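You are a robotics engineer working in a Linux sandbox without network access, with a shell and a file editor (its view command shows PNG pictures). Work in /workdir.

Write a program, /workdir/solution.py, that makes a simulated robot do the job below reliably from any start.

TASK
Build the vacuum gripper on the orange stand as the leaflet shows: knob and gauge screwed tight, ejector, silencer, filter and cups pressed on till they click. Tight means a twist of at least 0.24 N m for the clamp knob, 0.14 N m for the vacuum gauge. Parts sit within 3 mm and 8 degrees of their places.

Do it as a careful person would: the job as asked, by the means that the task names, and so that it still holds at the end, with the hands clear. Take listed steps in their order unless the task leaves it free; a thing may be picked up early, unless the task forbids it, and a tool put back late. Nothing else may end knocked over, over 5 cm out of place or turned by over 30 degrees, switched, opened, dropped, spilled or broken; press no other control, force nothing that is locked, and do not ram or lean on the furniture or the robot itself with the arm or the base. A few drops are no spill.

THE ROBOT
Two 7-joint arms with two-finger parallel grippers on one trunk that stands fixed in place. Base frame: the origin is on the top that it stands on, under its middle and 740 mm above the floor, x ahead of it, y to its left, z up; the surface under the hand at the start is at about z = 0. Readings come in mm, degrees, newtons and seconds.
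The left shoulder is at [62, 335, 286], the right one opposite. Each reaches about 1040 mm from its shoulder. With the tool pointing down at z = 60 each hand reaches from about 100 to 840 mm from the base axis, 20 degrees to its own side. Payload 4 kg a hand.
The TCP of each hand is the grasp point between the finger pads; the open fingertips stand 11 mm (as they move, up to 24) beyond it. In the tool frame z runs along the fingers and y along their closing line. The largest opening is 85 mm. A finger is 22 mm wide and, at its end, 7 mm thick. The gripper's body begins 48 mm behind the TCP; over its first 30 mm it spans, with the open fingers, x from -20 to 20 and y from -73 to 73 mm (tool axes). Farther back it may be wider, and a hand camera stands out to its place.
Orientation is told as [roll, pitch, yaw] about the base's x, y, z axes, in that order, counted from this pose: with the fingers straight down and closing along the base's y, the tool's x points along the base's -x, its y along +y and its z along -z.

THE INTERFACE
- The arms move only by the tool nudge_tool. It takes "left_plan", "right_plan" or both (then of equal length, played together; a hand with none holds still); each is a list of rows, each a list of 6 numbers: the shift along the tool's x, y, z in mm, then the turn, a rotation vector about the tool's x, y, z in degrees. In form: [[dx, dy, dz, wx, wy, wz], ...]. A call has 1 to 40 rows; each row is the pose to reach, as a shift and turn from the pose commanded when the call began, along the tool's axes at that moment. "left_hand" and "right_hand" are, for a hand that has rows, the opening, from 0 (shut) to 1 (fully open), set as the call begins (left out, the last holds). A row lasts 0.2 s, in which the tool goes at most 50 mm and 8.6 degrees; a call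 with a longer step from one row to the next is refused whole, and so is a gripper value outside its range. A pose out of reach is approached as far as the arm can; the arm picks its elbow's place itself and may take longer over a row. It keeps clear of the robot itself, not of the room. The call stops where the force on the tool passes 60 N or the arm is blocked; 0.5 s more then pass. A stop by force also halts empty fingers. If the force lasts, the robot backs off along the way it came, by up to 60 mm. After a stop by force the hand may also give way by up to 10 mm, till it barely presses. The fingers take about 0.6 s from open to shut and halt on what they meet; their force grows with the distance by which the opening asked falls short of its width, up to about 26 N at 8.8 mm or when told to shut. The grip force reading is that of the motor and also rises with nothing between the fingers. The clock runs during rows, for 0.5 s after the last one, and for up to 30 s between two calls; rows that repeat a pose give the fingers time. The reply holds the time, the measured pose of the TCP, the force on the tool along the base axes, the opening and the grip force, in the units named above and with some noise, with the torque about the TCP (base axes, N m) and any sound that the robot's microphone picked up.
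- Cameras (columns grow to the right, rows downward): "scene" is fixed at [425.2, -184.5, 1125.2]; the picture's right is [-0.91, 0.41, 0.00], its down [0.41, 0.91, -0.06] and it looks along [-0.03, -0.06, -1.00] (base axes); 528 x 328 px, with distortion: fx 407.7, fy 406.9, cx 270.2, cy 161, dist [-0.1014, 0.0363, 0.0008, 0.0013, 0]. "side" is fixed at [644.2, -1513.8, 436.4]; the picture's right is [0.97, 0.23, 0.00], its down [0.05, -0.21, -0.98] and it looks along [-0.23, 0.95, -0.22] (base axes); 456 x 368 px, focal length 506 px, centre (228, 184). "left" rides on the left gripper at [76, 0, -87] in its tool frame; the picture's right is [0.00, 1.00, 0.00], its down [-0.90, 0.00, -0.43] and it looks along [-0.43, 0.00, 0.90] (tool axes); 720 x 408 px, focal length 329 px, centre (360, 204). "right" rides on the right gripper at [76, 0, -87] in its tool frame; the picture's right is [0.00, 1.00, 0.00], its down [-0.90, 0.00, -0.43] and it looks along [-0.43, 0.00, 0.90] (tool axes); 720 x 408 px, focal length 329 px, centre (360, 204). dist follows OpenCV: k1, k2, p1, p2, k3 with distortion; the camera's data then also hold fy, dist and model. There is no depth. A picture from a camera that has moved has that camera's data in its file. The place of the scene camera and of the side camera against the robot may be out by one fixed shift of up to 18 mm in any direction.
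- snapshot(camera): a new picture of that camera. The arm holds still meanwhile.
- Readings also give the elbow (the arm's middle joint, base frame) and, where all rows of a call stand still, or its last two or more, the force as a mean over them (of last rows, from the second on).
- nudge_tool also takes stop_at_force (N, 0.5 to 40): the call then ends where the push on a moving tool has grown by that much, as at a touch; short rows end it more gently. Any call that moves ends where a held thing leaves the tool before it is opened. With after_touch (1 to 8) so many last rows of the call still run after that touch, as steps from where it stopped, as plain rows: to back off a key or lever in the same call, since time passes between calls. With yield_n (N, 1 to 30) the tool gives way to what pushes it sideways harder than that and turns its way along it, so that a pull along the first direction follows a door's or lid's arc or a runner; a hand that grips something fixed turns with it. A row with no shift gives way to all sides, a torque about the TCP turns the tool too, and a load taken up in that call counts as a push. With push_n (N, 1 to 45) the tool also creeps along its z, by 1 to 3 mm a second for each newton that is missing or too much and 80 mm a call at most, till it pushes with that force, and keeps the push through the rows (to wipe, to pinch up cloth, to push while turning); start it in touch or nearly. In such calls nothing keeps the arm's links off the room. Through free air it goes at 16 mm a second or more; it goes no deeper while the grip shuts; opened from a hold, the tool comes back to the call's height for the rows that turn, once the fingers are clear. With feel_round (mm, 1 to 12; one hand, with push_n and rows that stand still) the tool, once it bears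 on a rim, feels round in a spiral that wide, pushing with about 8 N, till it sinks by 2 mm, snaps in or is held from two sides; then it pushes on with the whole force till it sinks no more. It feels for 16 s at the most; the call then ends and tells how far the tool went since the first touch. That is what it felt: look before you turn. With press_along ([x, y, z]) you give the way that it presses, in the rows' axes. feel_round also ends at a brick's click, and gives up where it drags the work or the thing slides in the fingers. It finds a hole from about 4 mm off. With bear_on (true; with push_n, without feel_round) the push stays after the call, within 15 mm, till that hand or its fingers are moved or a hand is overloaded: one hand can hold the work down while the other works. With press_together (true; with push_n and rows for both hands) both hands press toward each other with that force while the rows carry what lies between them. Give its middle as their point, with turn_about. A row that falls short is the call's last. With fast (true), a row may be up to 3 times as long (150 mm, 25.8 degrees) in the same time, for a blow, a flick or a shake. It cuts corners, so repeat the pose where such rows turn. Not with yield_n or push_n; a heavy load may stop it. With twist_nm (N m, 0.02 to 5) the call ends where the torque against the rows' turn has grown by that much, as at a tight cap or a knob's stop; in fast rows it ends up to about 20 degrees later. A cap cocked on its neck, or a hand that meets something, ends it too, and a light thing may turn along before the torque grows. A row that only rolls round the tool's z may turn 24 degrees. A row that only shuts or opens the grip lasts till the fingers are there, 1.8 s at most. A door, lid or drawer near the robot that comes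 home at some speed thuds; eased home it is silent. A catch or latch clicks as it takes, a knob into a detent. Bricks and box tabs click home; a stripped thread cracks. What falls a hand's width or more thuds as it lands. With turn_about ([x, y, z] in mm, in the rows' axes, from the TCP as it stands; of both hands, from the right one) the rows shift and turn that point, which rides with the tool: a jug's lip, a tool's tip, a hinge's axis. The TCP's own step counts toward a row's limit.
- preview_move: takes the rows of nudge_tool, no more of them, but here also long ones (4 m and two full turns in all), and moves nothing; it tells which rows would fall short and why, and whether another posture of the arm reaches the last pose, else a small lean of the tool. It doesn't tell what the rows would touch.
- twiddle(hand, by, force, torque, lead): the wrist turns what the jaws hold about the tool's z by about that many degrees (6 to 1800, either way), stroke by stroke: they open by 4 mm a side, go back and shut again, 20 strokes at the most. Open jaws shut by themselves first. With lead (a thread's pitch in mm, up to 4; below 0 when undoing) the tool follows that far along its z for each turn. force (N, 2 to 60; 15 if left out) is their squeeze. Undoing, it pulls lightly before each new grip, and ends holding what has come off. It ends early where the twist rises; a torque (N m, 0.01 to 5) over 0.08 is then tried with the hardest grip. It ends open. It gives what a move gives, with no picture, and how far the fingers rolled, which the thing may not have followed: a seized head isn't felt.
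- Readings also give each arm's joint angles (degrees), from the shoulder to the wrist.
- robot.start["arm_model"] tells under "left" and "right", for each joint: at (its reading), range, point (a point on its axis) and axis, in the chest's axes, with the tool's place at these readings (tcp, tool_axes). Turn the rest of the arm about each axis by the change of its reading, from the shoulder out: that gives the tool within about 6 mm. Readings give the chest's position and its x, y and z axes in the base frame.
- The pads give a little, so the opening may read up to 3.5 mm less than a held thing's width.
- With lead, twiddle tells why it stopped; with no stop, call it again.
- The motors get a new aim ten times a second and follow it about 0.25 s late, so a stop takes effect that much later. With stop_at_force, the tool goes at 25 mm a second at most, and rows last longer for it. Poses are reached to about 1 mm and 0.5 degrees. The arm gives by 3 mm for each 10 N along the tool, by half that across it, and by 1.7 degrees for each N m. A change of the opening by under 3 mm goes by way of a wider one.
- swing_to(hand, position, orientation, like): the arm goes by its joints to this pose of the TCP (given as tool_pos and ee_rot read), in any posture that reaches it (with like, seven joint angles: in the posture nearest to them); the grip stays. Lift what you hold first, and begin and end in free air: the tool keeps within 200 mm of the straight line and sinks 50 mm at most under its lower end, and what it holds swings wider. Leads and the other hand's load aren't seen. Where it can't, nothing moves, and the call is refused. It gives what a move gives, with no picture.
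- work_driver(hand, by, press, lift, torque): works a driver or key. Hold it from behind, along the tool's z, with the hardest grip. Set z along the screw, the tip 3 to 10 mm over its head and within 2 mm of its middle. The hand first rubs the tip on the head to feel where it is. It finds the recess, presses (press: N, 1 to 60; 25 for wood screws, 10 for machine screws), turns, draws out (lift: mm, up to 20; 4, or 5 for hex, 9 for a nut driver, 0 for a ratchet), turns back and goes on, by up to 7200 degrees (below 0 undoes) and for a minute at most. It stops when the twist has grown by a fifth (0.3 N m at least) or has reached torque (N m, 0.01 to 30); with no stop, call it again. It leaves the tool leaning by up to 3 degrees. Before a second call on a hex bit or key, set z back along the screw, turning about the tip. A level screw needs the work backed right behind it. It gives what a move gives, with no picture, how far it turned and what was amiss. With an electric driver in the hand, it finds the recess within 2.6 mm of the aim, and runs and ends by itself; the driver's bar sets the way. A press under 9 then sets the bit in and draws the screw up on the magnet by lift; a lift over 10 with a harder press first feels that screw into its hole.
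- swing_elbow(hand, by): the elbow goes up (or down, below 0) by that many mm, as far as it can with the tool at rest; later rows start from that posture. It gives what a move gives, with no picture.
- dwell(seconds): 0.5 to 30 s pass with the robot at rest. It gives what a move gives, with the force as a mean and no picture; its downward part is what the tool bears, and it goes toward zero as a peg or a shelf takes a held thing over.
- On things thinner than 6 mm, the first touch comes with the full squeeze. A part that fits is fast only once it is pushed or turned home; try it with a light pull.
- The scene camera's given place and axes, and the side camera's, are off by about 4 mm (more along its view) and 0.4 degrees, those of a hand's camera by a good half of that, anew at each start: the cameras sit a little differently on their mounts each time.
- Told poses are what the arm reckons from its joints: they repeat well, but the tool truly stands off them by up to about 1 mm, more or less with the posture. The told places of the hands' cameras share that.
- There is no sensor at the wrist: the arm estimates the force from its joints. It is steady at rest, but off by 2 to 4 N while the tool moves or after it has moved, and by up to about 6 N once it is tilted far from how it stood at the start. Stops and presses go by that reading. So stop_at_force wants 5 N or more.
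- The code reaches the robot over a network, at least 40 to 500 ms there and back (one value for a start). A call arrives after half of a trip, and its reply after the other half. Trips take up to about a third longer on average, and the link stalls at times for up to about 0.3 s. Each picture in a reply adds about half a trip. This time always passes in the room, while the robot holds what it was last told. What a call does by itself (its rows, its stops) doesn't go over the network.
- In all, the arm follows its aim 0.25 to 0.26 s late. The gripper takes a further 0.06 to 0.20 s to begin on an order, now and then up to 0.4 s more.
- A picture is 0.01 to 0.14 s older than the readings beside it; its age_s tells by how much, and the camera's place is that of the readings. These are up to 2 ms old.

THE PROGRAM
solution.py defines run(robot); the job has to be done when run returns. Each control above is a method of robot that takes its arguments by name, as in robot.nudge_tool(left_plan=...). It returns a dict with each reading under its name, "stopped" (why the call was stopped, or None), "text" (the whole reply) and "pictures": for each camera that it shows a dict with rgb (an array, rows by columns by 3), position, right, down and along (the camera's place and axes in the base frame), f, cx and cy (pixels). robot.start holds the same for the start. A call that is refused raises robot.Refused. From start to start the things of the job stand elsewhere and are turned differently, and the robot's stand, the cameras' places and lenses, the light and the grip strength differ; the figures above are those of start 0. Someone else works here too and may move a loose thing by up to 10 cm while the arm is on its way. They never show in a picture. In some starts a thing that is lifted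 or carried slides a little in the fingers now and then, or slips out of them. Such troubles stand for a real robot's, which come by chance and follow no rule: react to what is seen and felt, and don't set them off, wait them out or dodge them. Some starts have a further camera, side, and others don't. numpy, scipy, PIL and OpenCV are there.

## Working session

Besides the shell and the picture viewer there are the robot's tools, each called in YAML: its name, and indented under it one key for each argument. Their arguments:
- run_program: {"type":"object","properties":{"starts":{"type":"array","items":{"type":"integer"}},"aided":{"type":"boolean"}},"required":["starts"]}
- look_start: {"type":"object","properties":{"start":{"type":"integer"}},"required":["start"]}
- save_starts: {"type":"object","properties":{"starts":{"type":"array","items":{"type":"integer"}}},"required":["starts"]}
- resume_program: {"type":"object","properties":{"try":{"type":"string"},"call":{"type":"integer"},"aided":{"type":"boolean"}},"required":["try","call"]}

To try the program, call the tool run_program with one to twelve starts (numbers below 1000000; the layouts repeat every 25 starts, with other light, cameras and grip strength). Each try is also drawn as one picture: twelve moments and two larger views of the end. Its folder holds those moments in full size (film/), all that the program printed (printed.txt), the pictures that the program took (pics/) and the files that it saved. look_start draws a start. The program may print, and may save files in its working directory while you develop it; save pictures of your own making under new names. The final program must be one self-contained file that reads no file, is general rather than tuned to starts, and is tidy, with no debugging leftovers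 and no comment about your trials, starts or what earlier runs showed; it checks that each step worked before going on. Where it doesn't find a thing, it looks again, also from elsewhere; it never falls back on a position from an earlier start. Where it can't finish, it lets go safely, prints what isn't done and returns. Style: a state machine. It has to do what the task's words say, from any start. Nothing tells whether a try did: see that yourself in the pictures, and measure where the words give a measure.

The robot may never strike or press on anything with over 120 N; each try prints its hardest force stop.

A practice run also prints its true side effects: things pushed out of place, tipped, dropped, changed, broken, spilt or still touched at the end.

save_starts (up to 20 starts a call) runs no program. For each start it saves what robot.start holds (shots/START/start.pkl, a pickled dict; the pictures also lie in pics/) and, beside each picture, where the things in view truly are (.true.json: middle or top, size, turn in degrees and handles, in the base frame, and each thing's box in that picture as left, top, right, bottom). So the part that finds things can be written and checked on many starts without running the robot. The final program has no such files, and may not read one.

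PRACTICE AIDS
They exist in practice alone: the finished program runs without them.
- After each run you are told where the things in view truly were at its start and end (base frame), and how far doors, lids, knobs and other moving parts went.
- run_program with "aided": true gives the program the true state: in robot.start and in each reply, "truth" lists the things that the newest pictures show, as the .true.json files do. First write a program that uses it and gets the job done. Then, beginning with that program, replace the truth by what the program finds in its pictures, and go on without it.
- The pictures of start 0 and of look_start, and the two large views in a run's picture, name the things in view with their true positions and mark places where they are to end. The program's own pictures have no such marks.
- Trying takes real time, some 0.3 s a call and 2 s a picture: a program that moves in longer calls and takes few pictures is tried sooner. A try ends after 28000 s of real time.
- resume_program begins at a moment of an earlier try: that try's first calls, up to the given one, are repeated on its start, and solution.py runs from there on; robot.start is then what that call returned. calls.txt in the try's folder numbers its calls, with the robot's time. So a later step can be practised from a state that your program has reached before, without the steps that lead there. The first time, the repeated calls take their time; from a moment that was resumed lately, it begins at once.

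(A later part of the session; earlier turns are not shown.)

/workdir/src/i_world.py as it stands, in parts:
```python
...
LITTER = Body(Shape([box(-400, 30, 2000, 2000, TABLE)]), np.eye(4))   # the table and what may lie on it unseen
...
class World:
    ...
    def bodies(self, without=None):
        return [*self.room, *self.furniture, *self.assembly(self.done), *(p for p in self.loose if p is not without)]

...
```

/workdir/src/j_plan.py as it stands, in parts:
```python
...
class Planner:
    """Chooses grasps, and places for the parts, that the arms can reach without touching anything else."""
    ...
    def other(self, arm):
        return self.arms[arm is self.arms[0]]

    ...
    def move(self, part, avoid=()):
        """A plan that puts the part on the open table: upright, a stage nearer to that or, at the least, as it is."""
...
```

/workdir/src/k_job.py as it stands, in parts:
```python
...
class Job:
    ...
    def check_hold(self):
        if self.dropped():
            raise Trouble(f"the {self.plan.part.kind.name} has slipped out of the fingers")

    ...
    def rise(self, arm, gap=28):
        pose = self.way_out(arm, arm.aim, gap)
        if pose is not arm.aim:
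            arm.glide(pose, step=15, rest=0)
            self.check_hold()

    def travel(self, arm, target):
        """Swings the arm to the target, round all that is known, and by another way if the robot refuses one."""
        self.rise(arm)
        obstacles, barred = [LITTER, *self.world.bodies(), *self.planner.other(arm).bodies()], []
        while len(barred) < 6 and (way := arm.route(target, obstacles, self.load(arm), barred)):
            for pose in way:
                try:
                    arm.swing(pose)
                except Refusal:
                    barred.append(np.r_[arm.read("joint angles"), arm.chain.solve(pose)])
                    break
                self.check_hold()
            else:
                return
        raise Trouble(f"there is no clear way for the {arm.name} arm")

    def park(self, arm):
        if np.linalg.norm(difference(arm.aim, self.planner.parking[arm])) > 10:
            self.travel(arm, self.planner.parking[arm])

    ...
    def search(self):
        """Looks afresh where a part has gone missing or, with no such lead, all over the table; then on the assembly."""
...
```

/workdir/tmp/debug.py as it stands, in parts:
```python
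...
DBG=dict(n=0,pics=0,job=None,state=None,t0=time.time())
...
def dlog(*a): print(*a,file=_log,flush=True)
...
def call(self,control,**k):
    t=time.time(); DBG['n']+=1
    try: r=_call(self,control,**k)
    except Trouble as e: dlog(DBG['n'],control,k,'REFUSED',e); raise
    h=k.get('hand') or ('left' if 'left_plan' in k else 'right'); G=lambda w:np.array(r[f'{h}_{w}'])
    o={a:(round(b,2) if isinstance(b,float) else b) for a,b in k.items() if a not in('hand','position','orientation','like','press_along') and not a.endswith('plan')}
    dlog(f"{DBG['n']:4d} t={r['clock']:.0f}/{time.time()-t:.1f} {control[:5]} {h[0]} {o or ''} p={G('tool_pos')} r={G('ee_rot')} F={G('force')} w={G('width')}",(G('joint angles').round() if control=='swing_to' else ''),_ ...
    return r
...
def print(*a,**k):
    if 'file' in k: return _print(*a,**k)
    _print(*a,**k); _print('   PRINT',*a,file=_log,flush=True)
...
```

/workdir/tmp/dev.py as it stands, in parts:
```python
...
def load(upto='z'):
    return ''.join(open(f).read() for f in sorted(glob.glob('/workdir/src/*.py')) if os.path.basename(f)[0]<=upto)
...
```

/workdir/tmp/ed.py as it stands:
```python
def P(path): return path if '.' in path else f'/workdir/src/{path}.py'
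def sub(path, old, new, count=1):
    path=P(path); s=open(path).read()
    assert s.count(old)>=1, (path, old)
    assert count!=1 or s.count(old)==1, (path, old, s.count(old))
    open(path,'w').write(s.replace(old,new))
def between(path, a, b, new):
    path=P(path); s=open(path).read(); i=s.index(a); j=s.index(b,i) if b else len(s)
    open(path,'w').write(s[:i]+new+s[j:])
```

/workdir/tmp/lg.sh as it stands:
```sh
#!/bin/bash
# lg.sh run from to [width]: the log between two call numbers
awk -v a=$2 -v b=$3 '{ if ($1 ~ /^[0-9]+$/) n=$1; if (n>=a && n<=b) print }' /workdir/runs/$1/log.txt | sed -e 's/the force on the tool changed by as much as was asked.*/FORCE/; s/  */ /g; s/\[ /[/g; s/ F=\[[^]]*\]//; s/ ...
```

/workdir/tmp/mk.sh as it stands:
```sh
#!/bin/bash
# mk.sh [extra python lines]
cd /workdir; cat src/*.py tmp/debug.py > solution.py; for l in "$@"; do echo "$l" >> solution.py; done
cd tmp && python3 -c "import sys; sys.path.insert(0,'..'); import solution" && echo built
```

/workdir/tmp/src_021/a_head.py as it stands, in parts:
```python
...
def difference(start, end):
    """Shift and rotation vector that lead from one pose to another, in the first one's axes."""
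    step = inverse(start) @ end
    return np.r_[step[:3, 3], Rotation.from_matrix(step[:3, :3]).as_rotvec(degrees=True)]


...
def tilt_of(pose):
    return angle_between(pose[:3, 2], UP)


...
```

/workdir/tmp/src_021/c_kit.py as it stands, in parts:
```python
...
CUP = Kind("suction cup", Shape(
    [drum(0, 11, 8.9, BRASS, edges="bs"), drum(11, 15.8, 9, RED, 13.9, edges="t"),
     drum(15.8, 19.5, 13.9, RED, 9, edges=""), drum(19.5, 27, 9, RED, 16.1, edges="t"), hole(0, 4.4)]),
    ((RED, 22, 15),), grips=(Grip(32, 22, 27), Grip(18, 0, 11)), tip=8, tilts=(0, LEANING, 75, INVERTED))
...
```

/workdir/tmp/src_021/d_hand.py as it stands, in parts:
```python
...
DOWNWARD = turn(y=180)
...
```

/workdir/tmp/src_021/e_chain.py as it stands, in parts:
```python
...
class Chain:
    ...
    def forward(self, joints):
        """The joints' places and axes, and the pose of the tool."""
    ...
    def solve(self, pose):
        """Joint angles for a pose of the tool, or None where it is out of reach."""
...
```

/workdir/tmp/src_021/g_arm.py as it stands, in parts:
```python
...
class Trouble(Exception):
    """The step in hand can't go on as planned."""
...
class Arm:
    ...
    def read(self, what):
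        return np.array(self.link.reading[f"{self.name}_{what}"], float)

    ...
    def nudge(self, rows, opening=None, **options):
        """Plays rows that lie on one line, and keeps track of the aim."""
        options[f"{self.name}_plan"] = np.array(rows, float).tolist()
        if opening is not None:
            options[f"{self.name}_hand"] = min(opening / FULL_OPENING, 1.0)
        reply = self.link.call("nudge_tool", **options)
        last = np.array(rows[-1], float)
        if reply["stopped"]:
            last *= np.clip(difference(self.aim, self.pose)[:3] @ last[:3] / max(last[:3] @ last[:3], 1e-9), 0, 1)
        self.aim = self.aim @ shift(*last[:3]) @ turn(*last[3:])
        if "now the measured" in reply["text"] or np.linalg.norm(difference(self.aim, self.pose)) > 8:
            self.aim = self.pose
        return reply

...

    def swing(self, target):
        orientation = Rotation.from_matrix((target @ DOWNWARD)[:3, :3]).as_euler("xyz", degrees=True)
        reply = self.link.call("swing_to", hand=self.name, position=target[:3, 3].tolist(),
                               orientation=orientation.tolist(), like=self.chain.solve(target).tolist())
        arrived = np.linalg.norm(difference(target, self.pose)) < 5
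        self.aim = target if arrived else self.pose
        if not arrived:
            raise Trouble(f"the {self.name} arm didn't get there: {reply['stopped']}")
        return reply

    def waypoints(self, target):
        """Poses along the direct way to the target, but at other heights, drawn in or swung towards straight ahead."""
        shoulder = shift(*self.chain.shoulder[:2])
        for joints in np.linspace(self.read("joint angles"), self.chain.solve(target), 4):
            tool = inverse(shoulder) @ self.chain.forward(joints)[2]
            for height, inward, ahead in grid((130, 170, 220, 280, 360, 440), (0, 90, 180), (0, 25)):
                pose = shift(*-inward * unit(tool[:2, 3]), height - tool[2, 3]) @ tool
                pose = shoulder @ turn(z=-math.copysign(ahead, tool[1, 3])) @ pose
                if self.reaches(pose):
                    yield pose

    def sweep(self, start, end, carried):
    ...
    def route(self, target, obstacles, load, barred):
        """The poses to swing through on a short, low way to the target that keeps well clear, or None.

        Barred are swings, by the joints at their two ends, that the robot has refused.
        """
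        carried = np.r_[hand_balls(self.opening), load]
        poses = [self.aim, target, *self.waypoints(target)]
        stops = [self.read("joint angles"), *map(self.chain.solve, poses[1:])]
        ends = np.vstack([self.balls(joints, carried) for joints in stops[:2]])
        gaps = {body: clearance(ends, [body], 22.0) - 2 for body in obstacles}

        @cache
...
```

```bash
cd /workdir/tmp && grep -v "^ *PRINT" ../runs/024_start412/log.txt | sed -e 's/  */ /g; s/\[ /[/g; s/ t=[0-9]*\/[0-9.]*//' | awk 'NR<=5 || (NR>=20 && NR<=42) || (NR>=56 && NR<=64)' | cut -c1-210
```

```text
 241 nudge r p=[351.5 -158.9 97.8] r=[-0.2 -0.2 85.6] F=[-1.9 -1.5 0.4] w=47.5 
 242 nudge r {'right_hand': 0.0} p=[351.6 -158.8 98. ] r=[-0.2 -0.2 85.7] F=[-1. -1.3 -1.2] w=32.9 
 243 nudge r p=[351.6 -158.8 98. ] r=[-0.2 -0.2 85.7] F=[-0.9 -1.2 -1.5] w=32.9 
 244 nudge r p=[351.6 -158.8 98. ] r=[-0.3 -0.2 85.8] F=[-1.2 -1.1 -0.9] w=32.9 
 245 nudge r p=[351.5 -158.8 98. ] r=[-0.4 -0.3 86. ] F=[-1.2 -1.2 -1.1] w=32.9 
 260 nudge r {'right_hand': 0.52} p=[351.6 -158.7 97.9] r=[-0.4 0. 93.4] F=[-0.2 0.1 -1.3] w=44.4 
 261 twidd r {'by': 240, 'force': 15, 'torque': 0.2, 'lead': 1.25} p=[351.6 -159.1 98. ] r=[-0.4 0. 87.9] F=[0.3 -1.6 -0.7] w=48.7 fingers rolled: 2.0 | strokes: 2 | stopped: the twist at the wrist rose to the 
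 262 nudge r p=[351.6 -159.1 97.9] r=[-0.4 0. 87.9] F=[0.2 -1.4 -0.8] w=48.7 
 263 twidd r {'by': 240, 'force': 15, 'torque': 0.25, 'lead': 1.25} p=[351.6 -159.1 98. ] r=[-0.2 0. 88.1] F=[-0.7 -0.5 0.3] w=48.0 fingers rolled: 0.0 | strokes: 2 | stopped: the twist at the wrist rose to the
 264 nudge r p=[351.6 -159.1 98. ] r=[-0.2 0. 88.1] F=[-0.5 -1.2 -0.6] w=48.0 
 265 twidd r {'by': 240, 'force': 15, 'torque': 0.3, 'lead': 1.25} p=[351.7 -158.9 98. ] r=[-0.2 0. 87.8] F=[0.5 0.8 -0.7] w=48.0 fingers rolled: 0.0 | strokes: 2 | stopped: the twist at the wrist rose to the t
 266 nudge r p=[351.6 -159. 98. ] r=[-0.2 0. 87.8] F=[0.3 0.6 -0.8] w=48.0 
 267 twidd r {'by': 240, 'force': 15, 'torque': 0.35, 'lead': 1.25} p=[351.7 -158.8 98. ] r=[-0.1 -0.1 86.9] F=[-0.8 -1.9 1.2] w=48.0 fingers rolled: 0.0 | strokes: 2 | stopped: the twist at the wrist rose to t
 268 nudge r p=[351.7 -158.8 98. ] r=[-0.1 -0.1 86.9] F=[-1.5 -1.9 1.7] w=48.0 
 269 twidd r {'by': 240, 'force': 15, 'torque': 0.42, 'lead': 1.25} p=[351.6 -158.8 98. ] r=[-0.1 -0.1 79.1] F=[-0.9 -1.3 -0.3] w=47.5 fingers rolled: 1.0 | strokes: 2 | stopped: the twist at the wrist rose to 
 270 nudge r p=[351.6 -158.9 97.9] r=[-0.1 -0.1 79.1] F=[-0.5 -1.1 -0.3] w=47.5 
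 271 twidd r {'by': 240, 'force': 15, 'torque': 0.5, 'lead': 1.25} p=[351.8 -158.5 98.1] r=[-0.1 -0.1 54.9] F=[-0.9 -0.4 -0.2] w=49.2 fingers rolled: 21.0 | strokes: 2 | stopped: the twist at the wrist rose to 
 272 nudge r p=[351.7 -158.5 98.1] r=[-0.1 -0.1 54.9] F=[-1.7 -0.6 0. ] w=49.2 
 273 twidd r {'by': 240, 'force': 15, 'torque': 0.6, 'lead': 1.25} p=[351.7 -158.5 98.9] r=[-0.1 -0.1 -4.2] F=[0. -1.8 -1. ] w=48.0 fingers rolled: 240.0 | strokes: 2
 274 nudge r p=[351.6 -158.7 97.9] r=[-0.1 -0.1 -4.2] F=[0.9 -0.2 -0.3] w=48.0 
 275 nudge r p=[351.6 -158.4 147.7] r=[-0.1 -0.1 -4.2] F=[-0.1 -3.4 -2.1] w=48.0 
 276 nudge r {'right_hand': 0.52} p=[351.6 -158.5 147.6] r=[-0.1 -0.1 -4.2] F=[-1.1 -3. -2. ] w=43.9 
 277 nudge r p=[351.4 -99.3 147.6] r=[-0.2 -0.1 -4.2] F=[-2.1 -0.6 -0.1] w=43.9 
 278 nudge r p=[352.1 -100.8 147.3] r=[0. -0.1 -36.5] F=[-0.8 -1.4 -1.1] w=43.9 right hand out of reach, approached as far as the arm can: row 6 (row 6: joint 6, 7 at its end (1 is at the shoulder); short by 2.
 279 nudge r {'stop_at_force': 8} p=[351.4 -101. 95.6] r=[0. 0. -36.5] F=[1. -1.9 -0.4] w=43.9 
 280 nudge r {'right_hand': 0.0} p=[352.3 -100.4 96.2] r=[0.4 -0.1 -36.3] F=[1.2 -0.8 -0.4] w=31.7 
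 281 nudge r p=[352.3 -100.3 96.2] r=[0.2 -0.1 -36.3] F=[0.1 -0.8 -3.4] w=31.7 
 282 nudge r p=[352.3 -100.3 96.2] r=[0.2 -0.1 -36.2] F=[3.8 1.9 -3.3] w=31.7 
 296 nudge r p=[352.5 -100.3 96.1] r=[0.1 -0.4 -29.5] F=[3.5 -0.6 0.9] w=30.7 
 297 nudge r p=[352.4 -100.3 96. ] r=[0.1 -0.5 -29.2] F=[3.2 0.7 1.8] w=30.7 
 298 nudge r {'right_hand': 0.52} p=[351.4 -100.5 95.6] r=[-0.2 -0.1 -28.6] F=[-1.6 -2.8 0.2] w=43.9 
 299 twidd r {'by': 240, 'force': 15, 'torque': 0.33, 'lead': 1.25} p=[356.4 -64. 93.4] r=[-2.1 -1.1 120.1] F=[-0.7 -2. -0.4] w=10.1 fingers rolled: 41.0 | strokes: 1 | stopped: the grip shut on nothing
 300 nudge r p=[356.4 -64. 93.5] r=[-2.1 -1. 120.1] F=[-0.2 -2.1 -6.5] w=10.1 
 301 twidd r {'by': 240, 'force': 15, 'torque': 0.4, 'lead': 1.25} p=[352.6 -62.8 96.4] r=[-0.8 -2.5 76.5] F=[-0.3 -1.4 -1.9] w=16.8 fingers rolled: 35.0 | strokes: 2 | stopped: it turns too hard, or the stroke
 302 nudge r p=[352.6 -63.1 95.5] r=[-0.8 -2.5 76.5] F=[-1.5 -1.1 -1.3] w=16.8 
 303 twidd r {'by': 240, 'force': 15, 'torque': 0.5, 'lead': 1.25} p=[352.3 -62.8 96.4] r=[-0.8 -2.5 76.5] F=[-0.2 -2.2 -1.4] w=0.0 fingers rolled: 0.0 | strokes: 0 | stopped: the jaws are shut, and hold nothin
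 304 nudge r p=[352.3 -62.8 96.4] r=[-0.7 -2.6 76.5] F=[-0.5 -2.9 1.1] w=0.0 
```

```bash
cd /workdir/tmp && export OMP_NUM_THREADS=1; python3 - <<'E'
import glob,re,numpy as np
from dev import *
R=[]
for d in sorted(glob.glob('/workdir/runs/02[012]_start*')):
    q=None;p=None;out=[]
    for l in open(d+'/log.txt'):
        m=re.search(r'p=\[([^\]]*)\]',l)
        if not m: continue
        P=np.array(m[1].split(),float)
        if ' swing ' in l:
            j=re.search(r'w=\S+ \[([^\]]*)\]',l); q=np.array(j[1].split(),float) if j else q
        if ' twidd ' in l: out.append(f"{l.split()[3]}{q[6]:.0f}:{np.hypot(*(P-p)[:2]):.1f}/{(P-p)[2]:.0f}")
        p=P
    print(d[-3:],' '.join(out))
print(pickle.load(open('/workdir/runs/022_start422/first.pkl','rb'))['arm_model']['right']['range'])
E
```

```text
301 l-52:0.7/-3 l-52:0.8/-2 l-52:0.2/-1 r84:0.6/-3 r84:0.4/-0
302 r41:0.6/-4 r41:0.4/-3 r41:0.6/-1 r85:0.6/-3 r85:0.1/-0
313 r-103:0.4/-1 r-103:0.3/-1 r-103:0.5/-1 r-16:1.0/-1 r-16:0.5/0
324 r40:0.4/-4 r40:0.5/-2 r40:0.6/-2 r48:0.1/-3 r48:0.7/-0
400 r-101:1.0/-3 r-101:0.4/-2 r-101:0.1/-1 r-122:0.8/-2 r-122:0.5/-0
403 l-102:0.7/-3 l-102:0.7/-2 l-102:0.8/-1 l-150:1.2/-2 l-150:1.0/-0
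404 r-113:0.2/-2 r-113:0.1/-3 r-113:0.3/-2 l-133:1.9/-1 l-133:0.2/0
405 l-70:0.5/-2 l-70:0.8/-2 l-70:0.4/-2 r58:0.6/-2 r58:0.1/-0
406 r-135:0.6/-1 r-135:0.5/-2 r-135:0.2/-1 r36:0.6/-3 r36:0.4/-0
407 r-99:0.2/-5 r-99:0.1/-4 r-99:0.2/-2 r75:0.5/-3 r75:0.3/0
408 l-138:0.2/-4 l-138:0.6/-2 l-138:0.4/-1 l-155:0.5/-3 l-155:0.2/0
409 l-136:0.2/-3 l-136:1.0/-2 l-136:1.2/-1 l-139:0.1/-2 l-139:0.1/0
410 l-47:0.6/-2 l-47:0.4/-2 l-47:0.5/-0 r76:0.6/-4 r76:0.8/1
411 l-137:0.1/-3 l-137:0.3/-3 l-137:0.4/-1 r62:0.4/-3 r62:0.4/-0
412 l-70:0.7/-4 l-70:0.4/-2 l-70:0.3/-1 r59:0.3/-3 r59:0.2/-0
414 l-131:0.6/-3 l-131:0.5/-2 l-131:0.9/-1 l-134:1.5/-1 l-134:0.1/-0
415 l-32:0.0/-3 l-32:0.4/-2 l-32:0.2/-1 r76:0.4/-1 r76:0.4/0
416 r-14:0.6/-2 r-14:0.7/-1 r-14:0.2/-1 r-32:0.2/-2 r-32:0.3/0
417 l152:0.2/-2 l152:0.4/-2 l152:0.2/-1 l-135:0.1/-2 l-135:0.4/0
418 r-29:0.6/-3 r-29:1.0/-3 r-29:0.6/-1 r-17:0.5/-2 r-17:0.7/0
419 r-98:0.1/-4 r-98:0.8/-2 r-98:0.2/-2 l-138:0.6/-3 l-138:0.2/0
420 r-99:1.6/-6 r-99:0.4/-5 r-99:0.6/-5 r117:0.5/-8 r118:0.3/0
421 l-55:0.8/-3 l-55:0.3/-2 l-55:0.8/-1 l-134:1.6/-1 l-134:0.8/-0
422 r-113:1.3/-3 r-113:0.6/-1 r-113:0.3/-1 r59:0.5/-2 r59:0.9/0
423 l-122:1.0/-3 l-122:0.3/-1 l-122:0.2/-0 l-154:0.5/-2 l-154:0.2/0
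441 r-14:0.1/-2 r-14:0.3/-3 r-14:0.3/-1 r-31:0.4/-1 r-31:0.3/-0
443 r-29:0.8/-2 r-29:0.4/-2 r-29:0.1/-2 r-16:0.4/-1 r-16:0.3/-0
444 r-99:0.7/-4 r-99:0.8/-3 r-99:0.8/-3 l-152:1.0/-0 l-152:0.1/0
[[-175.0, 175.0], [-126.0, 126.0], [-175.0, 175.0], [2.0, 145.0], [-175.0, 175.0], [-117.0, 117.0], [-175.0, 175.0]]
```

```bash
cd /workdir && ls runs/016_start301/s00[5-8]* | xargs -n1 basename | tr '\n' ' '; tmp/lg.sh 016_start301 56 75 200 | grep -v "swing\|nudge" | cut -c1-420 | head -20
```

```text
s0052_choose.pkl s0052_grasp.pkl s0056_recover.pkl s0057_choose.pkl s0057_search.pkl s0064_approach.pkl s0064_choose.pkl s0068_choose.pkl s0068_grasp.pkl s0072_carry.pkl s0075_set_down.pkl s0082_approach.pkl s0082_choose.pkl s0085_choose.pkl s0085_grasp.pkl s0089_carry.pkl  TROUBLE the fingers shut to 0 mm, which is not the suction cup
 PRINT grasp: the fingers shut to 0 mm, which is not the suction cup
== recover (step 0, call 56)
== choose (step 0, call 57)
== search (step 0, call 57)
 60 picture 17 left search
 62 picture 18 left search
 64 picture 19 left search
 stand[302 -250 41]q0.77 tray[334 -495 9]q0.84 tray[364 43 8]q0.71 rest[159 -303 6]q0.74 frame[255 47 29]q0.90 plate[379 -348 6]q0.86 sleeve[228 -237 18]q0.86 cup[340 -150 14]q0.86 cup[340 -672 14]q0.
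== choose (step 0, call 64)
 plan left sleeve[290 -160 18]q0.84 slant 0 open 32 -> [310. -100. 0.1] cpu 1.1
== approach (step 0, call 64)
 68 picture 20 left approach
== choose (step 0, call 68)
 plan left sleeve[290 -160 18]q0.89 slant 0 open 32 -> [310. -100. 0.1] cpu 0.5
== grasp (step 0, call 68)
== carry (step 0, call 72)
== set_down (step 0, call 75)
```

```bash
cd /workdir && tmp/lg.sh 016_start301 64 64 1200 | grep "stand\[" | tr ' ' '\n' | tr '\n' ' ' | grep -o "cup\[[^]]*\][tq0-9.]*"; tmp/lg.sh 016_start301 64 400 200 | grep "plan.*t1[0-9][0-9]\|TROUBLE" | head; cat > tmp/x_inv.py <<'E'
_np=Planner.next_plan
def _first(self):
    odd=[p for p in self.world.loose if p.kind is CUP and tilt_of(p.pose)>45]
    return self.move(odd[0]) if odd else None
Planner.next_plan=_first
DBG['stop']=lambda job,name: name=='search' and not job.lead
E
tmp/mk.sh "RESUME=('016_start301','s0064_choose')" "$(cat tmp/x_inv.py)"
```

```text
cup[340 -150 14]q0.86
cup[340 -672 14]q0.84
cup[232 -623 14]q0.76
cup[220 -318 14]t180q0.80
 TROUBLE swing_to was refused: it found no way there; nothing moved
 TROUBLE swing_to was refused: it found no way there; nothing moved
 TROUBLE there is no clear way for the left arm
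 TROUBLE the washer isn't as it was
 TROUBLE there is no clear way for the left arm
 TROUBLE there is no clear way for the left arm
 TROUBLE there is no clear way for the left arm
 TROUBLE there is no clear way for the left arm
built
```

resume_program:
  try: "016_start301"
  call: 64
  aided: true

```text
start 301: the program ran to its end; ended at 338 s after 76 calls; force stops 0; side effects: none; picture: runs/025_start301/film.png
truly, at the start (base frame, mm): adapter plate middle [379.0, -348.0, 6.0], turned -4.0 degrees; gripper frame middle [254.0, 47.0, 29.0], turned -90.0 degrees; washer middle [158.0, -302.0, 15.0], turned -57.0 degrees; stem sleeve middle [144.0, -156.0, 18.0], turned -152.0 degrees; stem sleeve middle [461.0, 94.0, 18.0], turned 106.0 degrees; stem sleeve middle [228.0, -237.0, 18.0], turned 113.0 degrees; stem sleeve middle [290.0, -160.0, 18.0], turned 149.0 degrees; clamp knob middle [209.0, -391.0, 8.0], turned 79.0 degrees; vacuum gauge middle [292.0, -516.0, 23.0], turned 36.0 degrees; ejector middle [389.0, -235.0, 17.0], turned 22.0 degrees; silencer middle [422.0, -526.0, 12.0], turned 93.0 degrees; air filter middle [512.0, -451.0, 16.0], turned 11.0 degrees; suction cup middle [340.0, -150.0, 14.0], turned 128.0 degrees; suction cup middle [231.0, -623.0, 14.0], turned -58.0 degrees; suction cup middle [339.0, -672.0, 14.0], turned 17.0 degrees; suction cup middle [278.0, -319.0, 14.0], turned 31.0 degrees
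truly, at the end (base frame, mm): adapter plate middle [379.0, -348.0, 6.0], turned -4.0 degrees; gripper frame middle [254.0, 47.0, 29.0], turned -90.0 degrees; washer middle [158.0, -302.0, 15.0], turned -57.0 degrees; stem sleeve middle [144.0, -156.0, 18.0], turned -152.0 degrees; stem sleeve middle [461.0, 94.0, 18.0], turned 106.0 degrees; stem sleeve middle [228.0, -237.0, 18.0], turned 113.0 degrees; stem sleeve middle [290.0, -160.0, 18.0], turned 149.0 degrees; clamp knob middle [209.0, -391.0, 8.0], turned 79.0 degrees; vacuum gauge middle [292.0, -516.0, 23.0], turned 36.0 degrees; ejector middle [389.0, -235.0, 17.0], turned 22.0 degrees; silencer middle [422.0, -526.0, 12.0], turned 93.0 degrees; air filter middle [512.0, -451.0, 16.0], turned 11.0 degrees; suction cup middle [340.0, -150.0, 14.0], turned 128.0 degrees; suction cup middle [231.0, -623.0, 14.0], turned -58.0 degrees; suction cup middle [339.0, -672.0, 14.0], turned 17.0 degrees; suction cup middle [390.0, 220.0, 14.0], turned -164.0 degrees
carry: there is no clear way for the left arm
carry: there is no clear way for the left arm
carry: there is no clear way for the left arm
carry: there is no clear way for the left arm
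Not done: adapter plate, gripper frame, washer, clamp knob, vacuum gauge, ejector, silencer, air filter, stem sleeve, stem sleeve, stem sleeve, stem sleeve, suction cup, suction cup, suction cup, suction cup.
```

```bash
cd /workdir/tmp && ./lg.sh 025_start301 0 560 170 | grep "plan\|TROUBLE\|PRINT\|_hand': 0}\|SLID" | head -40
```

```text
 plan left cup[220 -318 14]t180q0.80 slant 140 open 32 gap 10 -> [139.5 -530.5 16.1] cpu 3.8
 plan left cup[220 -318 14]t180q0.87 slant 140 open 32 gap 10 -> [139.5 -530.5 16.1] cpu 1.3
 71 nudge l {'left_hand': 0} p=[220.2 -307.4 42.1] r=[0.2 -40. -90. ] w=16.7 
 TROUBLE there is no clear way for the left arm
 PRINT carry: there is no clear way for the left arm
 TROUBLE there is no clear way for the left arm
 PRINT carry: there is no clear way for the left arm
 TROUBLE there is no clear way for the left arm
 PRINT carry: there is no clear way for the left arm
 TROUBLE there is no clear way for the left arm
 PRINT carry: there is no clear way for the left arm
 plan right cup[354 222 13]t75q0.82 slant 50 open 46 gap 10 -> [330. 220. 0.1] cpu 0.8
 plan right cup[354 221 12]t75q0.83 slant 50 open 46 gap 10 -> [390. 220. 0.1] cpu 0.9
 123 nudge r {'right_hand': 0} p=[342.7 209.2 27. ] r=[0.1 -24.9 44.8] w=30.8 
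 PRINT Not done: adapter plate, gripper frame, washer, clamp knob, vacuum gauge, ejector, silencer, air filter, stem sleeve, stem sleeve, stem sleeve, stem sleeve, suctio
```

```bash
cd /workdir/tmp && ./lg.sh 025_start301 71 118 250 | sed 's/swing_to {.hand.: .left., //; s/[0-9]\{6,\}//g' | grep -v "PRINT\|picture" | cut -c1-260 | head -70
```

```text
 71 nudge l {'left_hand': 0} p=[220.2 -307.4 42.1] r=[0.2 -40. -90. ] w=16.7 
 72 nudge l p=[220.4 -306.9 53.8] r=[0.2 -39.9 -90. ] w=16.7 
== carry (step 0, call 72)
 73 nudge l p=[220.2 -307. 103.6] r=[0.2 -39.9 -90. ] w=16.7 
74 'position': [324., -448., 130], 'orientation': [-26., 5., 21.], 'like': [69., 63., 0, 39., -6.
75 'position': [295., -363., 130], 'orientation': [-26., 5., 21.], 'like': [68., 49., 0, 69., -9.
76 'position': [266., -278., 130], 'orientation': [-26., 5., 21.], 'like': [68., 39., 0, 91., -13.
77 'position': [372., -394., 220], 'orientation': [-23., -33., -19.], 'like': [69., 46., 0, 66., 15.
78 'position': [324., -448., 220], 'orientation': [-26., 5., 21.], 'like': [69., 61., 0, 27., -5.
79 'position': [337., -311., 220], 'orientation': [-23., -33., -19.], 'like': [70., 35., 0, 88., 24.
 TROUBLE there is no clear way for the left arm
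== recover (step 0, call 79)
 80 nudge l p=[219.6 -306.7 113.3] r=[0.2 -39.9 -90. ] w=16.7 
== carry (step 0, call 80)
81 'position': [310., -438., 130], 'orientation': [-26., 5., 20.], 'like': [70., 61., 0, 44., -6.
82 'position': [282., -352., 130], 'orientation': [-26., 5., 20.], 'like': [69., 47., 0, 73., -9.
83 'position': [254., -267., 130], 'orientation': [-26., 5., 20.], 'like': [69., 37., 0, 94., -13.
84 'position': [363., -388., 220], 'orientation': [-23., -33., -19.], 'like': [69., 44., 0, 69., 15.
85 'position': [328., -306., 220], 'orientation': [-23., -33., -19.], 'like': [70., 33., 0, 90., 25.
86 'position': [293., -223., 220], 'orientation': [-23., -33., -19.], 'like': [71., 24., 0, 108., 44.
 TROUBLE there is no clear way for the left arm
== recover (step 0, call 86)
== carry (step 0, call 86)
87 'position': [430., 39., 220], 'orientation': [-1., -22., -22.], 'like': [41., 14., 0, 112., 11.
88 'position': [359., 95., 220], 'orientation': [-1., -22., -22.], 'like': [43., 3., 0, 125., 13.
89 'position': [430., 39., 280], 'orientation': [-1., -22., -22.], 'like': [41., 9., 0, 105., 8.
90 'position': [359., 95., 280], 'orientation': [-1., -22., -22.], 'like': [43., -1., 0, 118., 9.
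91 'position': [359., 95., 360], 'orientation': [-1., -22., -22.], 'like': [43., -5., 0, 106., 7.
92 'position': [430., 39., 360], 'orientation': [-1., -22., -22.], 'like': [41., 6., 0, 93., 7.,
 TROUBLE there is no clear way for the left arm
== recover (step 0, call 92)
== carry (step 0, call 92)
93 'position': [436., 33., 220], 'orientation': [-1., -22., -21.], 'like': [42., 15., 0, 111., 11.
94 'position': [365., 89., 220], 'orientation': [-1., -22., -21.], 'like': [43., 4., 0, 125., 13.
95 'position': [436., 33., 280], 'orientation': [-1., -22., -21.], 'like': [42., 10., 0, 104., 9.
96 'position': [365., 89., 280], 'orientation': [-1., -22., -21.], 'like': [43., -0., 0, 117., 10.
97 'position': [436., 33., 360], 'orientation': [-1., -22., -21.], 'like': [42., 7., 0, 93., 7.
98 'position': [365., 89., 360], 'orientation': [-1., -22., -21.], 'like': [43., -4., 0, 105., 8.
 TROUBLE there is no clear way for the left arm
== recover (step 0, call 98)
== carry (step 0, call 98)
99 'position': [385., 82., 220], 'orientation': [9., -23., -37.], 'like': [47., 7., 0, 122., 26.,
100 'position': [456., 27., 220], 'orientation': [9., -23., -37.], 'like': [44., 17., 0, 108., 22.
101 'position': [456., 27., 280], 'orientation': [9., -23., -37.], 'like': [44., 13., 0, 101., 18.
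102 'position': [385., 82., 280], 'orientation': [9., -23., -37.], 'like': [47., 2., 0, 115., 19.
103 'position': [385., 82., 360], 'orientation': [9., -23., -37.], 'like': [47., -1., 0, 103., 15.
 104 swing l p=[197.8 -219.6 129.6] r=[0.3 -39.9 -90.1] w=16.7 [68. 32. -0. 119. 57. -16. 141.] 
 105 swing l p=[278.8 282.4 130.5] r=[12.3 9.7 10.8] w=16.7 [19. 17. -1. 129. 8. 49. 144.] 
 106 swing l p=[369.5 239.9 101.4] r=[0.2 49.9 45.2] w=16.7 [-11. 48. -3. 99. -26. 77. 160.] 
 107 nudge l p=[370.3 240. 71.2] r=[0.2 49.8 45.1] w=16.7 
== set_down (step 0, call 107)
 109 nudge l p=[369.7 240. 40.6] r=[-0.2 50.1 44.8] w=16.7 
 110 nudge l {'stop_at_force': 6} p=[370.4 239.8 26. ] r=[-0.2 50.1 44.8] w=16.7 stopped in row 7 (left hand): FORCE
 111 nudge l {'left_hand': 0.34} p=[370.4 239.9 26.1] r=[-0.2 50.1 44.8] w=29.3 
 112 nudge l p=[370. 239.8 51.2] r=[-0.2 50.1 44.8] w=29.3 
 113 nudge l {'left_hand': 0.66} p=[369.7 239.7 89.1] r=[-0.2 50.1 44.8] w=56.1 
== choose (step 0, call 114)
 plan right cup[354 222 13]t75q0.82 slant 50 open 46 gap 10 -> [330. 220. 0.1] cpu 0.8
== approach (step 0, call 114)
 115 swing l p=[149.4 574.9 480.5] r=[0.1 -0.2 -109.9] w=56.1 [-68. -6. 2. 80. 0. 106. -0.] 
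 116 nudge r {'right_hand': 0.66} p=[148.8 -574.5 480.1] r=[-0.1 0.3 110.1] w=56.1 
 117 swing r p=[412.2 -238.3 129.6] r=[13.2 -16.1 -59.7] w=56.3 [27. 16. 0. 133. 43. 22. 56.] 
 118 swing r p=[342.1 210.9 99.6] r=[0. -24.9 45.4] w=56.3 [65. 40. -3. 96. 29. 23. 134.] 
```

```bash
cd /workdir/tmp && python3 - <<'E'
from ed import *
between('g_arm','    def swing(self, target):','    def waypoints(','''    def swing(self, target):
        """Goes to the target by the joints. Where the robot won't, the tool is led along that path row by row."""
        joints = self.chain.solve(target)
        orientation = Rotation.from_matrix((target @ DOWNWARD)[:3, :3]).as_euler("xyz", degrees=True)
        try:
            reply = self.link.call("swing_to", hand=self.name, position=target[:3, 3].tolist(),
                                   orientation=orientation.tolist(), like=joints.tolist())
        except Refusal:
            start = self.read("joint angles")
            count = 2 + math.ceil(np.abs(joints - start) @ (0.4, 0.4, 0.3, 0.3, 0.15, 0.15, 0.15))
            path = [self.chain.forward(posture)[2] for posture in np.linspace(start, joints, count)[1:-1]] + [target] * 3
            for first in range(0, len(path), 20):
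                reply = self.nudge([difference(self.aim, pose) for pose in path[first:first + 20]])
                if reply["stopped"] or np.linalg.norm(difference(path[:first + 20][-1], self.pose)) > 20:
                    break
        arrived = np.linalg.norm(difference(target, self.pose)) < 5
        self.aim = target if arrived else self.pose
        if not arrived:
            raise Trouble(f"the {self.name} arm didn't get there: {reply['stopped']}")

''')
sub('g_arm','''"""Plays rows that lie on one line, and keeps track of the aim."""''','''"""Plays rows, and keeps track of the aim."""''')
sub('g_arm',"that the robot has refused.","that have failed.")
between('k_job','    def travel(self, arm, target):','    def park(','''    def travel(self, arm, target):
        """Swings the arm to the target, round all that is known, and by another way if one fails."""
        self.rise(arm)
        obstacles, barred = [LITTER, *self.world.bodies(), *self.planner.other(arm).bodies()], []
        while len(barred) < 4 and (way := arm.route(target, obstacles, self.load(arm), barred)):
            for pose in way:
                try:
                    arm.swing(pose)
                except Trouble:
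                    barred.append(np.r_[arm.read("joint angles"), arm.chain.solve(pose)])
                    break
                finally:
                    self.check_hold()
            else:
                return
        raise Trouble(f"there is no clear way for the {arm.name} arm")

''')
sub('debug.py',"""(G('joint angles').round() if control=='swing_to' else '')""","""(G('joint angles').round() if control=='swing_to' or len(k.get(h+'_plan',()))>=20 else '')""")
sub('debug.py',"""dlog(DBG['n'],control,k,'REFUSED',e); raise""","""dlog(DBG['n'],control,'REFUSED',e,np.round(self.reading[k['hand']+'_joint angles']) if 'hand' in k else '',np.round(k.get('like',0))); raise""")
E
ls ../runs/025_start301/s007*; ./mk.sh "RESUME=('025_start301','s0072_carry')" "$(cat x_inv.py)"
```

```text
../runs/025_start301/s0072_carry.pkl
../runs/025_start301/s0079_recover.pkl
built
```

resume_program:
  try: "025_start301"
  call: 72
  aided: true

```text
start 301: the program ran to its end; ended at 317 s after 40 calls; force stops 0; side effects: none; picture: runs/026_start301/film.png
truly, at the start (base frame, mm): adapter plate middle [379.0, -348.0, 6.0], turned -4.0 degrees; gripper frame middle [254.0, 47.0, 29.0], turned -90.0 degrees; washer middle [158.0, -302.0, 15.0], turned -57.0 degrees; stem sleeve middle [144.0, -156.0, 18.0], turned -152.0 degrees; stem sleeve middle [461.0, 94.0, 18.0], turned 106.0 degrees; stem sleeve middle [228.0, -237.0, 18.0], turned 113.0 degrees; stem sleeve middle [290.0, -160.0, 18.0], turned 149.0 degrees; clamp knob middle [209.0, -391.0, 8.0], turned 79.0 degrees; vacuum gauge middle [292.0, -516.0, 23.0], turned 36.0 degrees; ejector middle [389.0, -235.0, 17.0], turned 22.0 degrees; silencer middle [422.0, -526.0, 12.0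], turned 93.0 degrees; air filter middle [512.0, -451.0, 16.0], turned 11.0 degrees; suction cup middle [340.0, -150.0, 14.0], turned 128.0 degrees; suction cup middle [231.0, -623.0, 14.0], turned -58.0 degrees; suction cup middle [339.0, -672.0, 14.0], turned 17.0 degrees; suction cup middle [278.0, -319.0, 14.0], turned 31.0 degrees
truly, at the end (base frame, mm): adapter plate middle [379.0, -348.0, 6.0], turned -4.0 degrees; gripper frame middle [254.0, 47.0, 29.0], turned -90.0 degrees; washer middle [158.0, -302.0, 15.0], turned -57.0 degrees; stem sleeve middle [144.0, -156.0, 18.0], turned -152.0 degrees; stem sleeve middle [461.0, 94.0, 18.0], turned 106.0 degrees; stem sleeve middle [228.0, -237.0, 18.0], turned 113.0 degrees; stem sleeve middle [290.0, -160.0, 18.0], turned 149.0 degrees; clamp knob middle [209.0, -391.0, 8.0], turned 79.0 degrees; vacuum gauge middle [292.0, -516.0, 23.0], turned 36.0 degrees; ejector middle [389.0, -235.0, 17.0], turned 22.0 degrees; silencer middle [422.0, -526.0, 12.0], turned 93.0 degrees; air filter middle [512.0, -451.0, 16.0], turned 11.0 degrees; suction cup middle [340.0, -150.0, 14.0], turned 128.0 degrees; suction cup middle [231.0, -623.0, 14.0], turned -58.0 degrees; suction cup middle [339.0, -672.0, 14.0], turned 17.0 degrees; suction cup middle [430.0, -440.0, 14.0], turned -162.0 degrees
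Not done: adapter plate, gripper frame, washer, clamp knob, vacuum gauge, ejector, silencer, air filter, stem sleeve, stem sleeve, stem sleeve, stem sleeve, suction cup, suction cup, suction cup, suction cup.
```

```bash
cd /workdir/tmp && ./lg.sh 026_start301 0 100 330 | grep -v "PRINT\|picture" | head -36
```

```text
== carry (step 0, call 72)
 73 nudge l p=[220.5 -307.7 104.2] r=[0.1 -40. -89.9] w=16.7 
74 swing_to REFUSED swing_to was refused: it found no way there; nothing moved [69. 42. -2. 102. 78. -12. 118.] [69. 64. 0. 39. -6. 51. 91.]
 75 nudge l p=[366.1 -383.4 133.8] r=[-15.6 -41.5 -36.5] w=16.7 [66. 50. -6. 79. 58. 13. 101.] 
 76 nudge l p=[391.2 -411.2 127.4] r=[-29.1 -19.9 5.1] w=16.7 [63. 58. -15. 57. 37. 36. 88.] 
 77 nudge l p=[324.4 -448.7 130.1] r=[-26.6 5.6 21.2] w=16.7 
 78 swing l p=[150.3 -520. 101.9] r=[0. 50.1 45.1] w=16.7 [69. 82. -1. 15. -49. 66. 80.] 
 79 nudge l p=[149.9 -520. 71.4] r=[-0.1 50.1 45.1] w=16.7 
== set_down (step 0, call 79)
 81 nudge l p=[150.3 -519.8 40.5] r=[0. 50.1 45.1] w=16.7 
 82 nudge l {'stop_at_force': 6} p=[150.2 -520.1 26.6] r=[0. 50.2 45.1] w=16.7 stopped in row 7 (left hand): FORCE
 83 nudge l {'left_hand': 0.34} p=[150.2 -520. 26.3] r=[0. 50.1 45.1] w=29.3 
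 84 nudge l p=[150.5 -519.9 51.1] r=[0. 50.2 45.1] w=29.3 
 85 nudge l {'left_hand': 0.66} p=[150. -520.4 88.3] r=[-0.1 50.1 45.1] w=56.1 
== choose (step 0, call 86)
 plan right cup[134 -538 13]t75q0.80 slant 50 open 46 gap 10 -> [430. -440. 0.1] cpu 2.2
== approach (step 0, call 86)
 87 swing l p=[408.6 -248.4 171.1] r=[-0.3 50.1 69.8] w=56.1 [38. 48. -3. 81. -63. 51. 113.] 
 88 swing l p=[389.4 263.9 220.2] r=[12.3 12. 150.9] w=56.1 [-2. 7. 3. 119. -22. 52. 48.] 
 89 swing l p=[148.4 574.2 480. ] r=[0.2 0. -110.2] w=56.1 [-66. -6. 4. 80. 0. 106. 0.] 
 90 nudge r {'right_hand': 0.66} p=[149.1 -574.5 480.2] r=[-0.1 0.3 110.1] w=56.1 
 91 swing r p=[122. -550. 99.5] r=[-0.2 -25. 46.1] w=56.1 [-93. 26. 3. 130. -22. 47. -19.] 
 92 nudge r p=[122.6 -549.6 89.6] r=[-0.2 -25. 46.2] w=56.1 
== choose (step 0, call 93)
 plan right cup[134 -538 12]t75q0.83 slant 50 open 46 gap 10 -> [430. -440. 0.1] cpu 2
== grasp (step 0, call 93)
 94 nudge r {'right_hand': 0.54} p=[122.5 -550.3 76.4] r=[-0.2 -24.9 46.2] w=46 
 95 nudge r {'stop_at_force': 8} p=[122.7 -550.1 26.4] r=[-0.2 -25. 46.1] w=46 
 96 nudge r {'right_hand': 0} p=[122.7 -550.2 26.4] r=[-0.2 -25. 46.2] w=30.8 
 97 nudge r p=[122.7 -550. 38.6] r=[-0.2 -24.9 46.2] w=30.8 
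== carry (step 0, call 97)
 98 nudge r p=[122.7 -549.7 88.7] r=[-0.2 -24.9 46.2] w=30.8 
99 swing_to REFUSED swing_to was refused: it found no way there; nothing moved [-94. 27. 2. 130. -23. 45. -18.] [-44. 50. -0. 92. -34. 80. 154.]
 100 nudge r p=[204.1 -564.6 91.8] r=[-24.3 -20.3 109.5] w=30.8 [-93. 35. -16. 119. -16. 51. 16.] 
```

```bash
cd /workdir/tmp && ./lg.sh 026_start301 100 106 200 | head -8; ./mk.sh; rm -rf src_027; cp -r ../src src_027
```

```text
 100 nudge r p=[204.1 -564.6 91.8] r=[-24.3 -20.3 109.5] w=30.8 [-93. 35. -16. 119. -16. 51. 16.] 
 101 nudge r p=[292.1 -548.7 96. ] r=[-37.8 3.6 163.4] w=30.8 [-91. 46. -34. 109. -6. 57. 48.] 
 102 nudge r p=[376.6 -503.2 103.1] r=[-30.3 34.7 -144.4] w=30.8 [-84. 59. -51. 98. 5. 64. 82.] 
 103 nudge r p=[430.4 -450. 108.3] r=[-0.3 49.9 -89.1] w=30.8 
 104 nudge r p=[430.1 -450. 77.9] r=[-0.4 49.9 -89.1] w=30.8 
== set_down (step 0, call 104)
 105 picture 4 right set_down
 106 nudge r p=[430.1 -449.3 47.6] r=[-0.4 49.9 -89.1] w=30.8 
built
```

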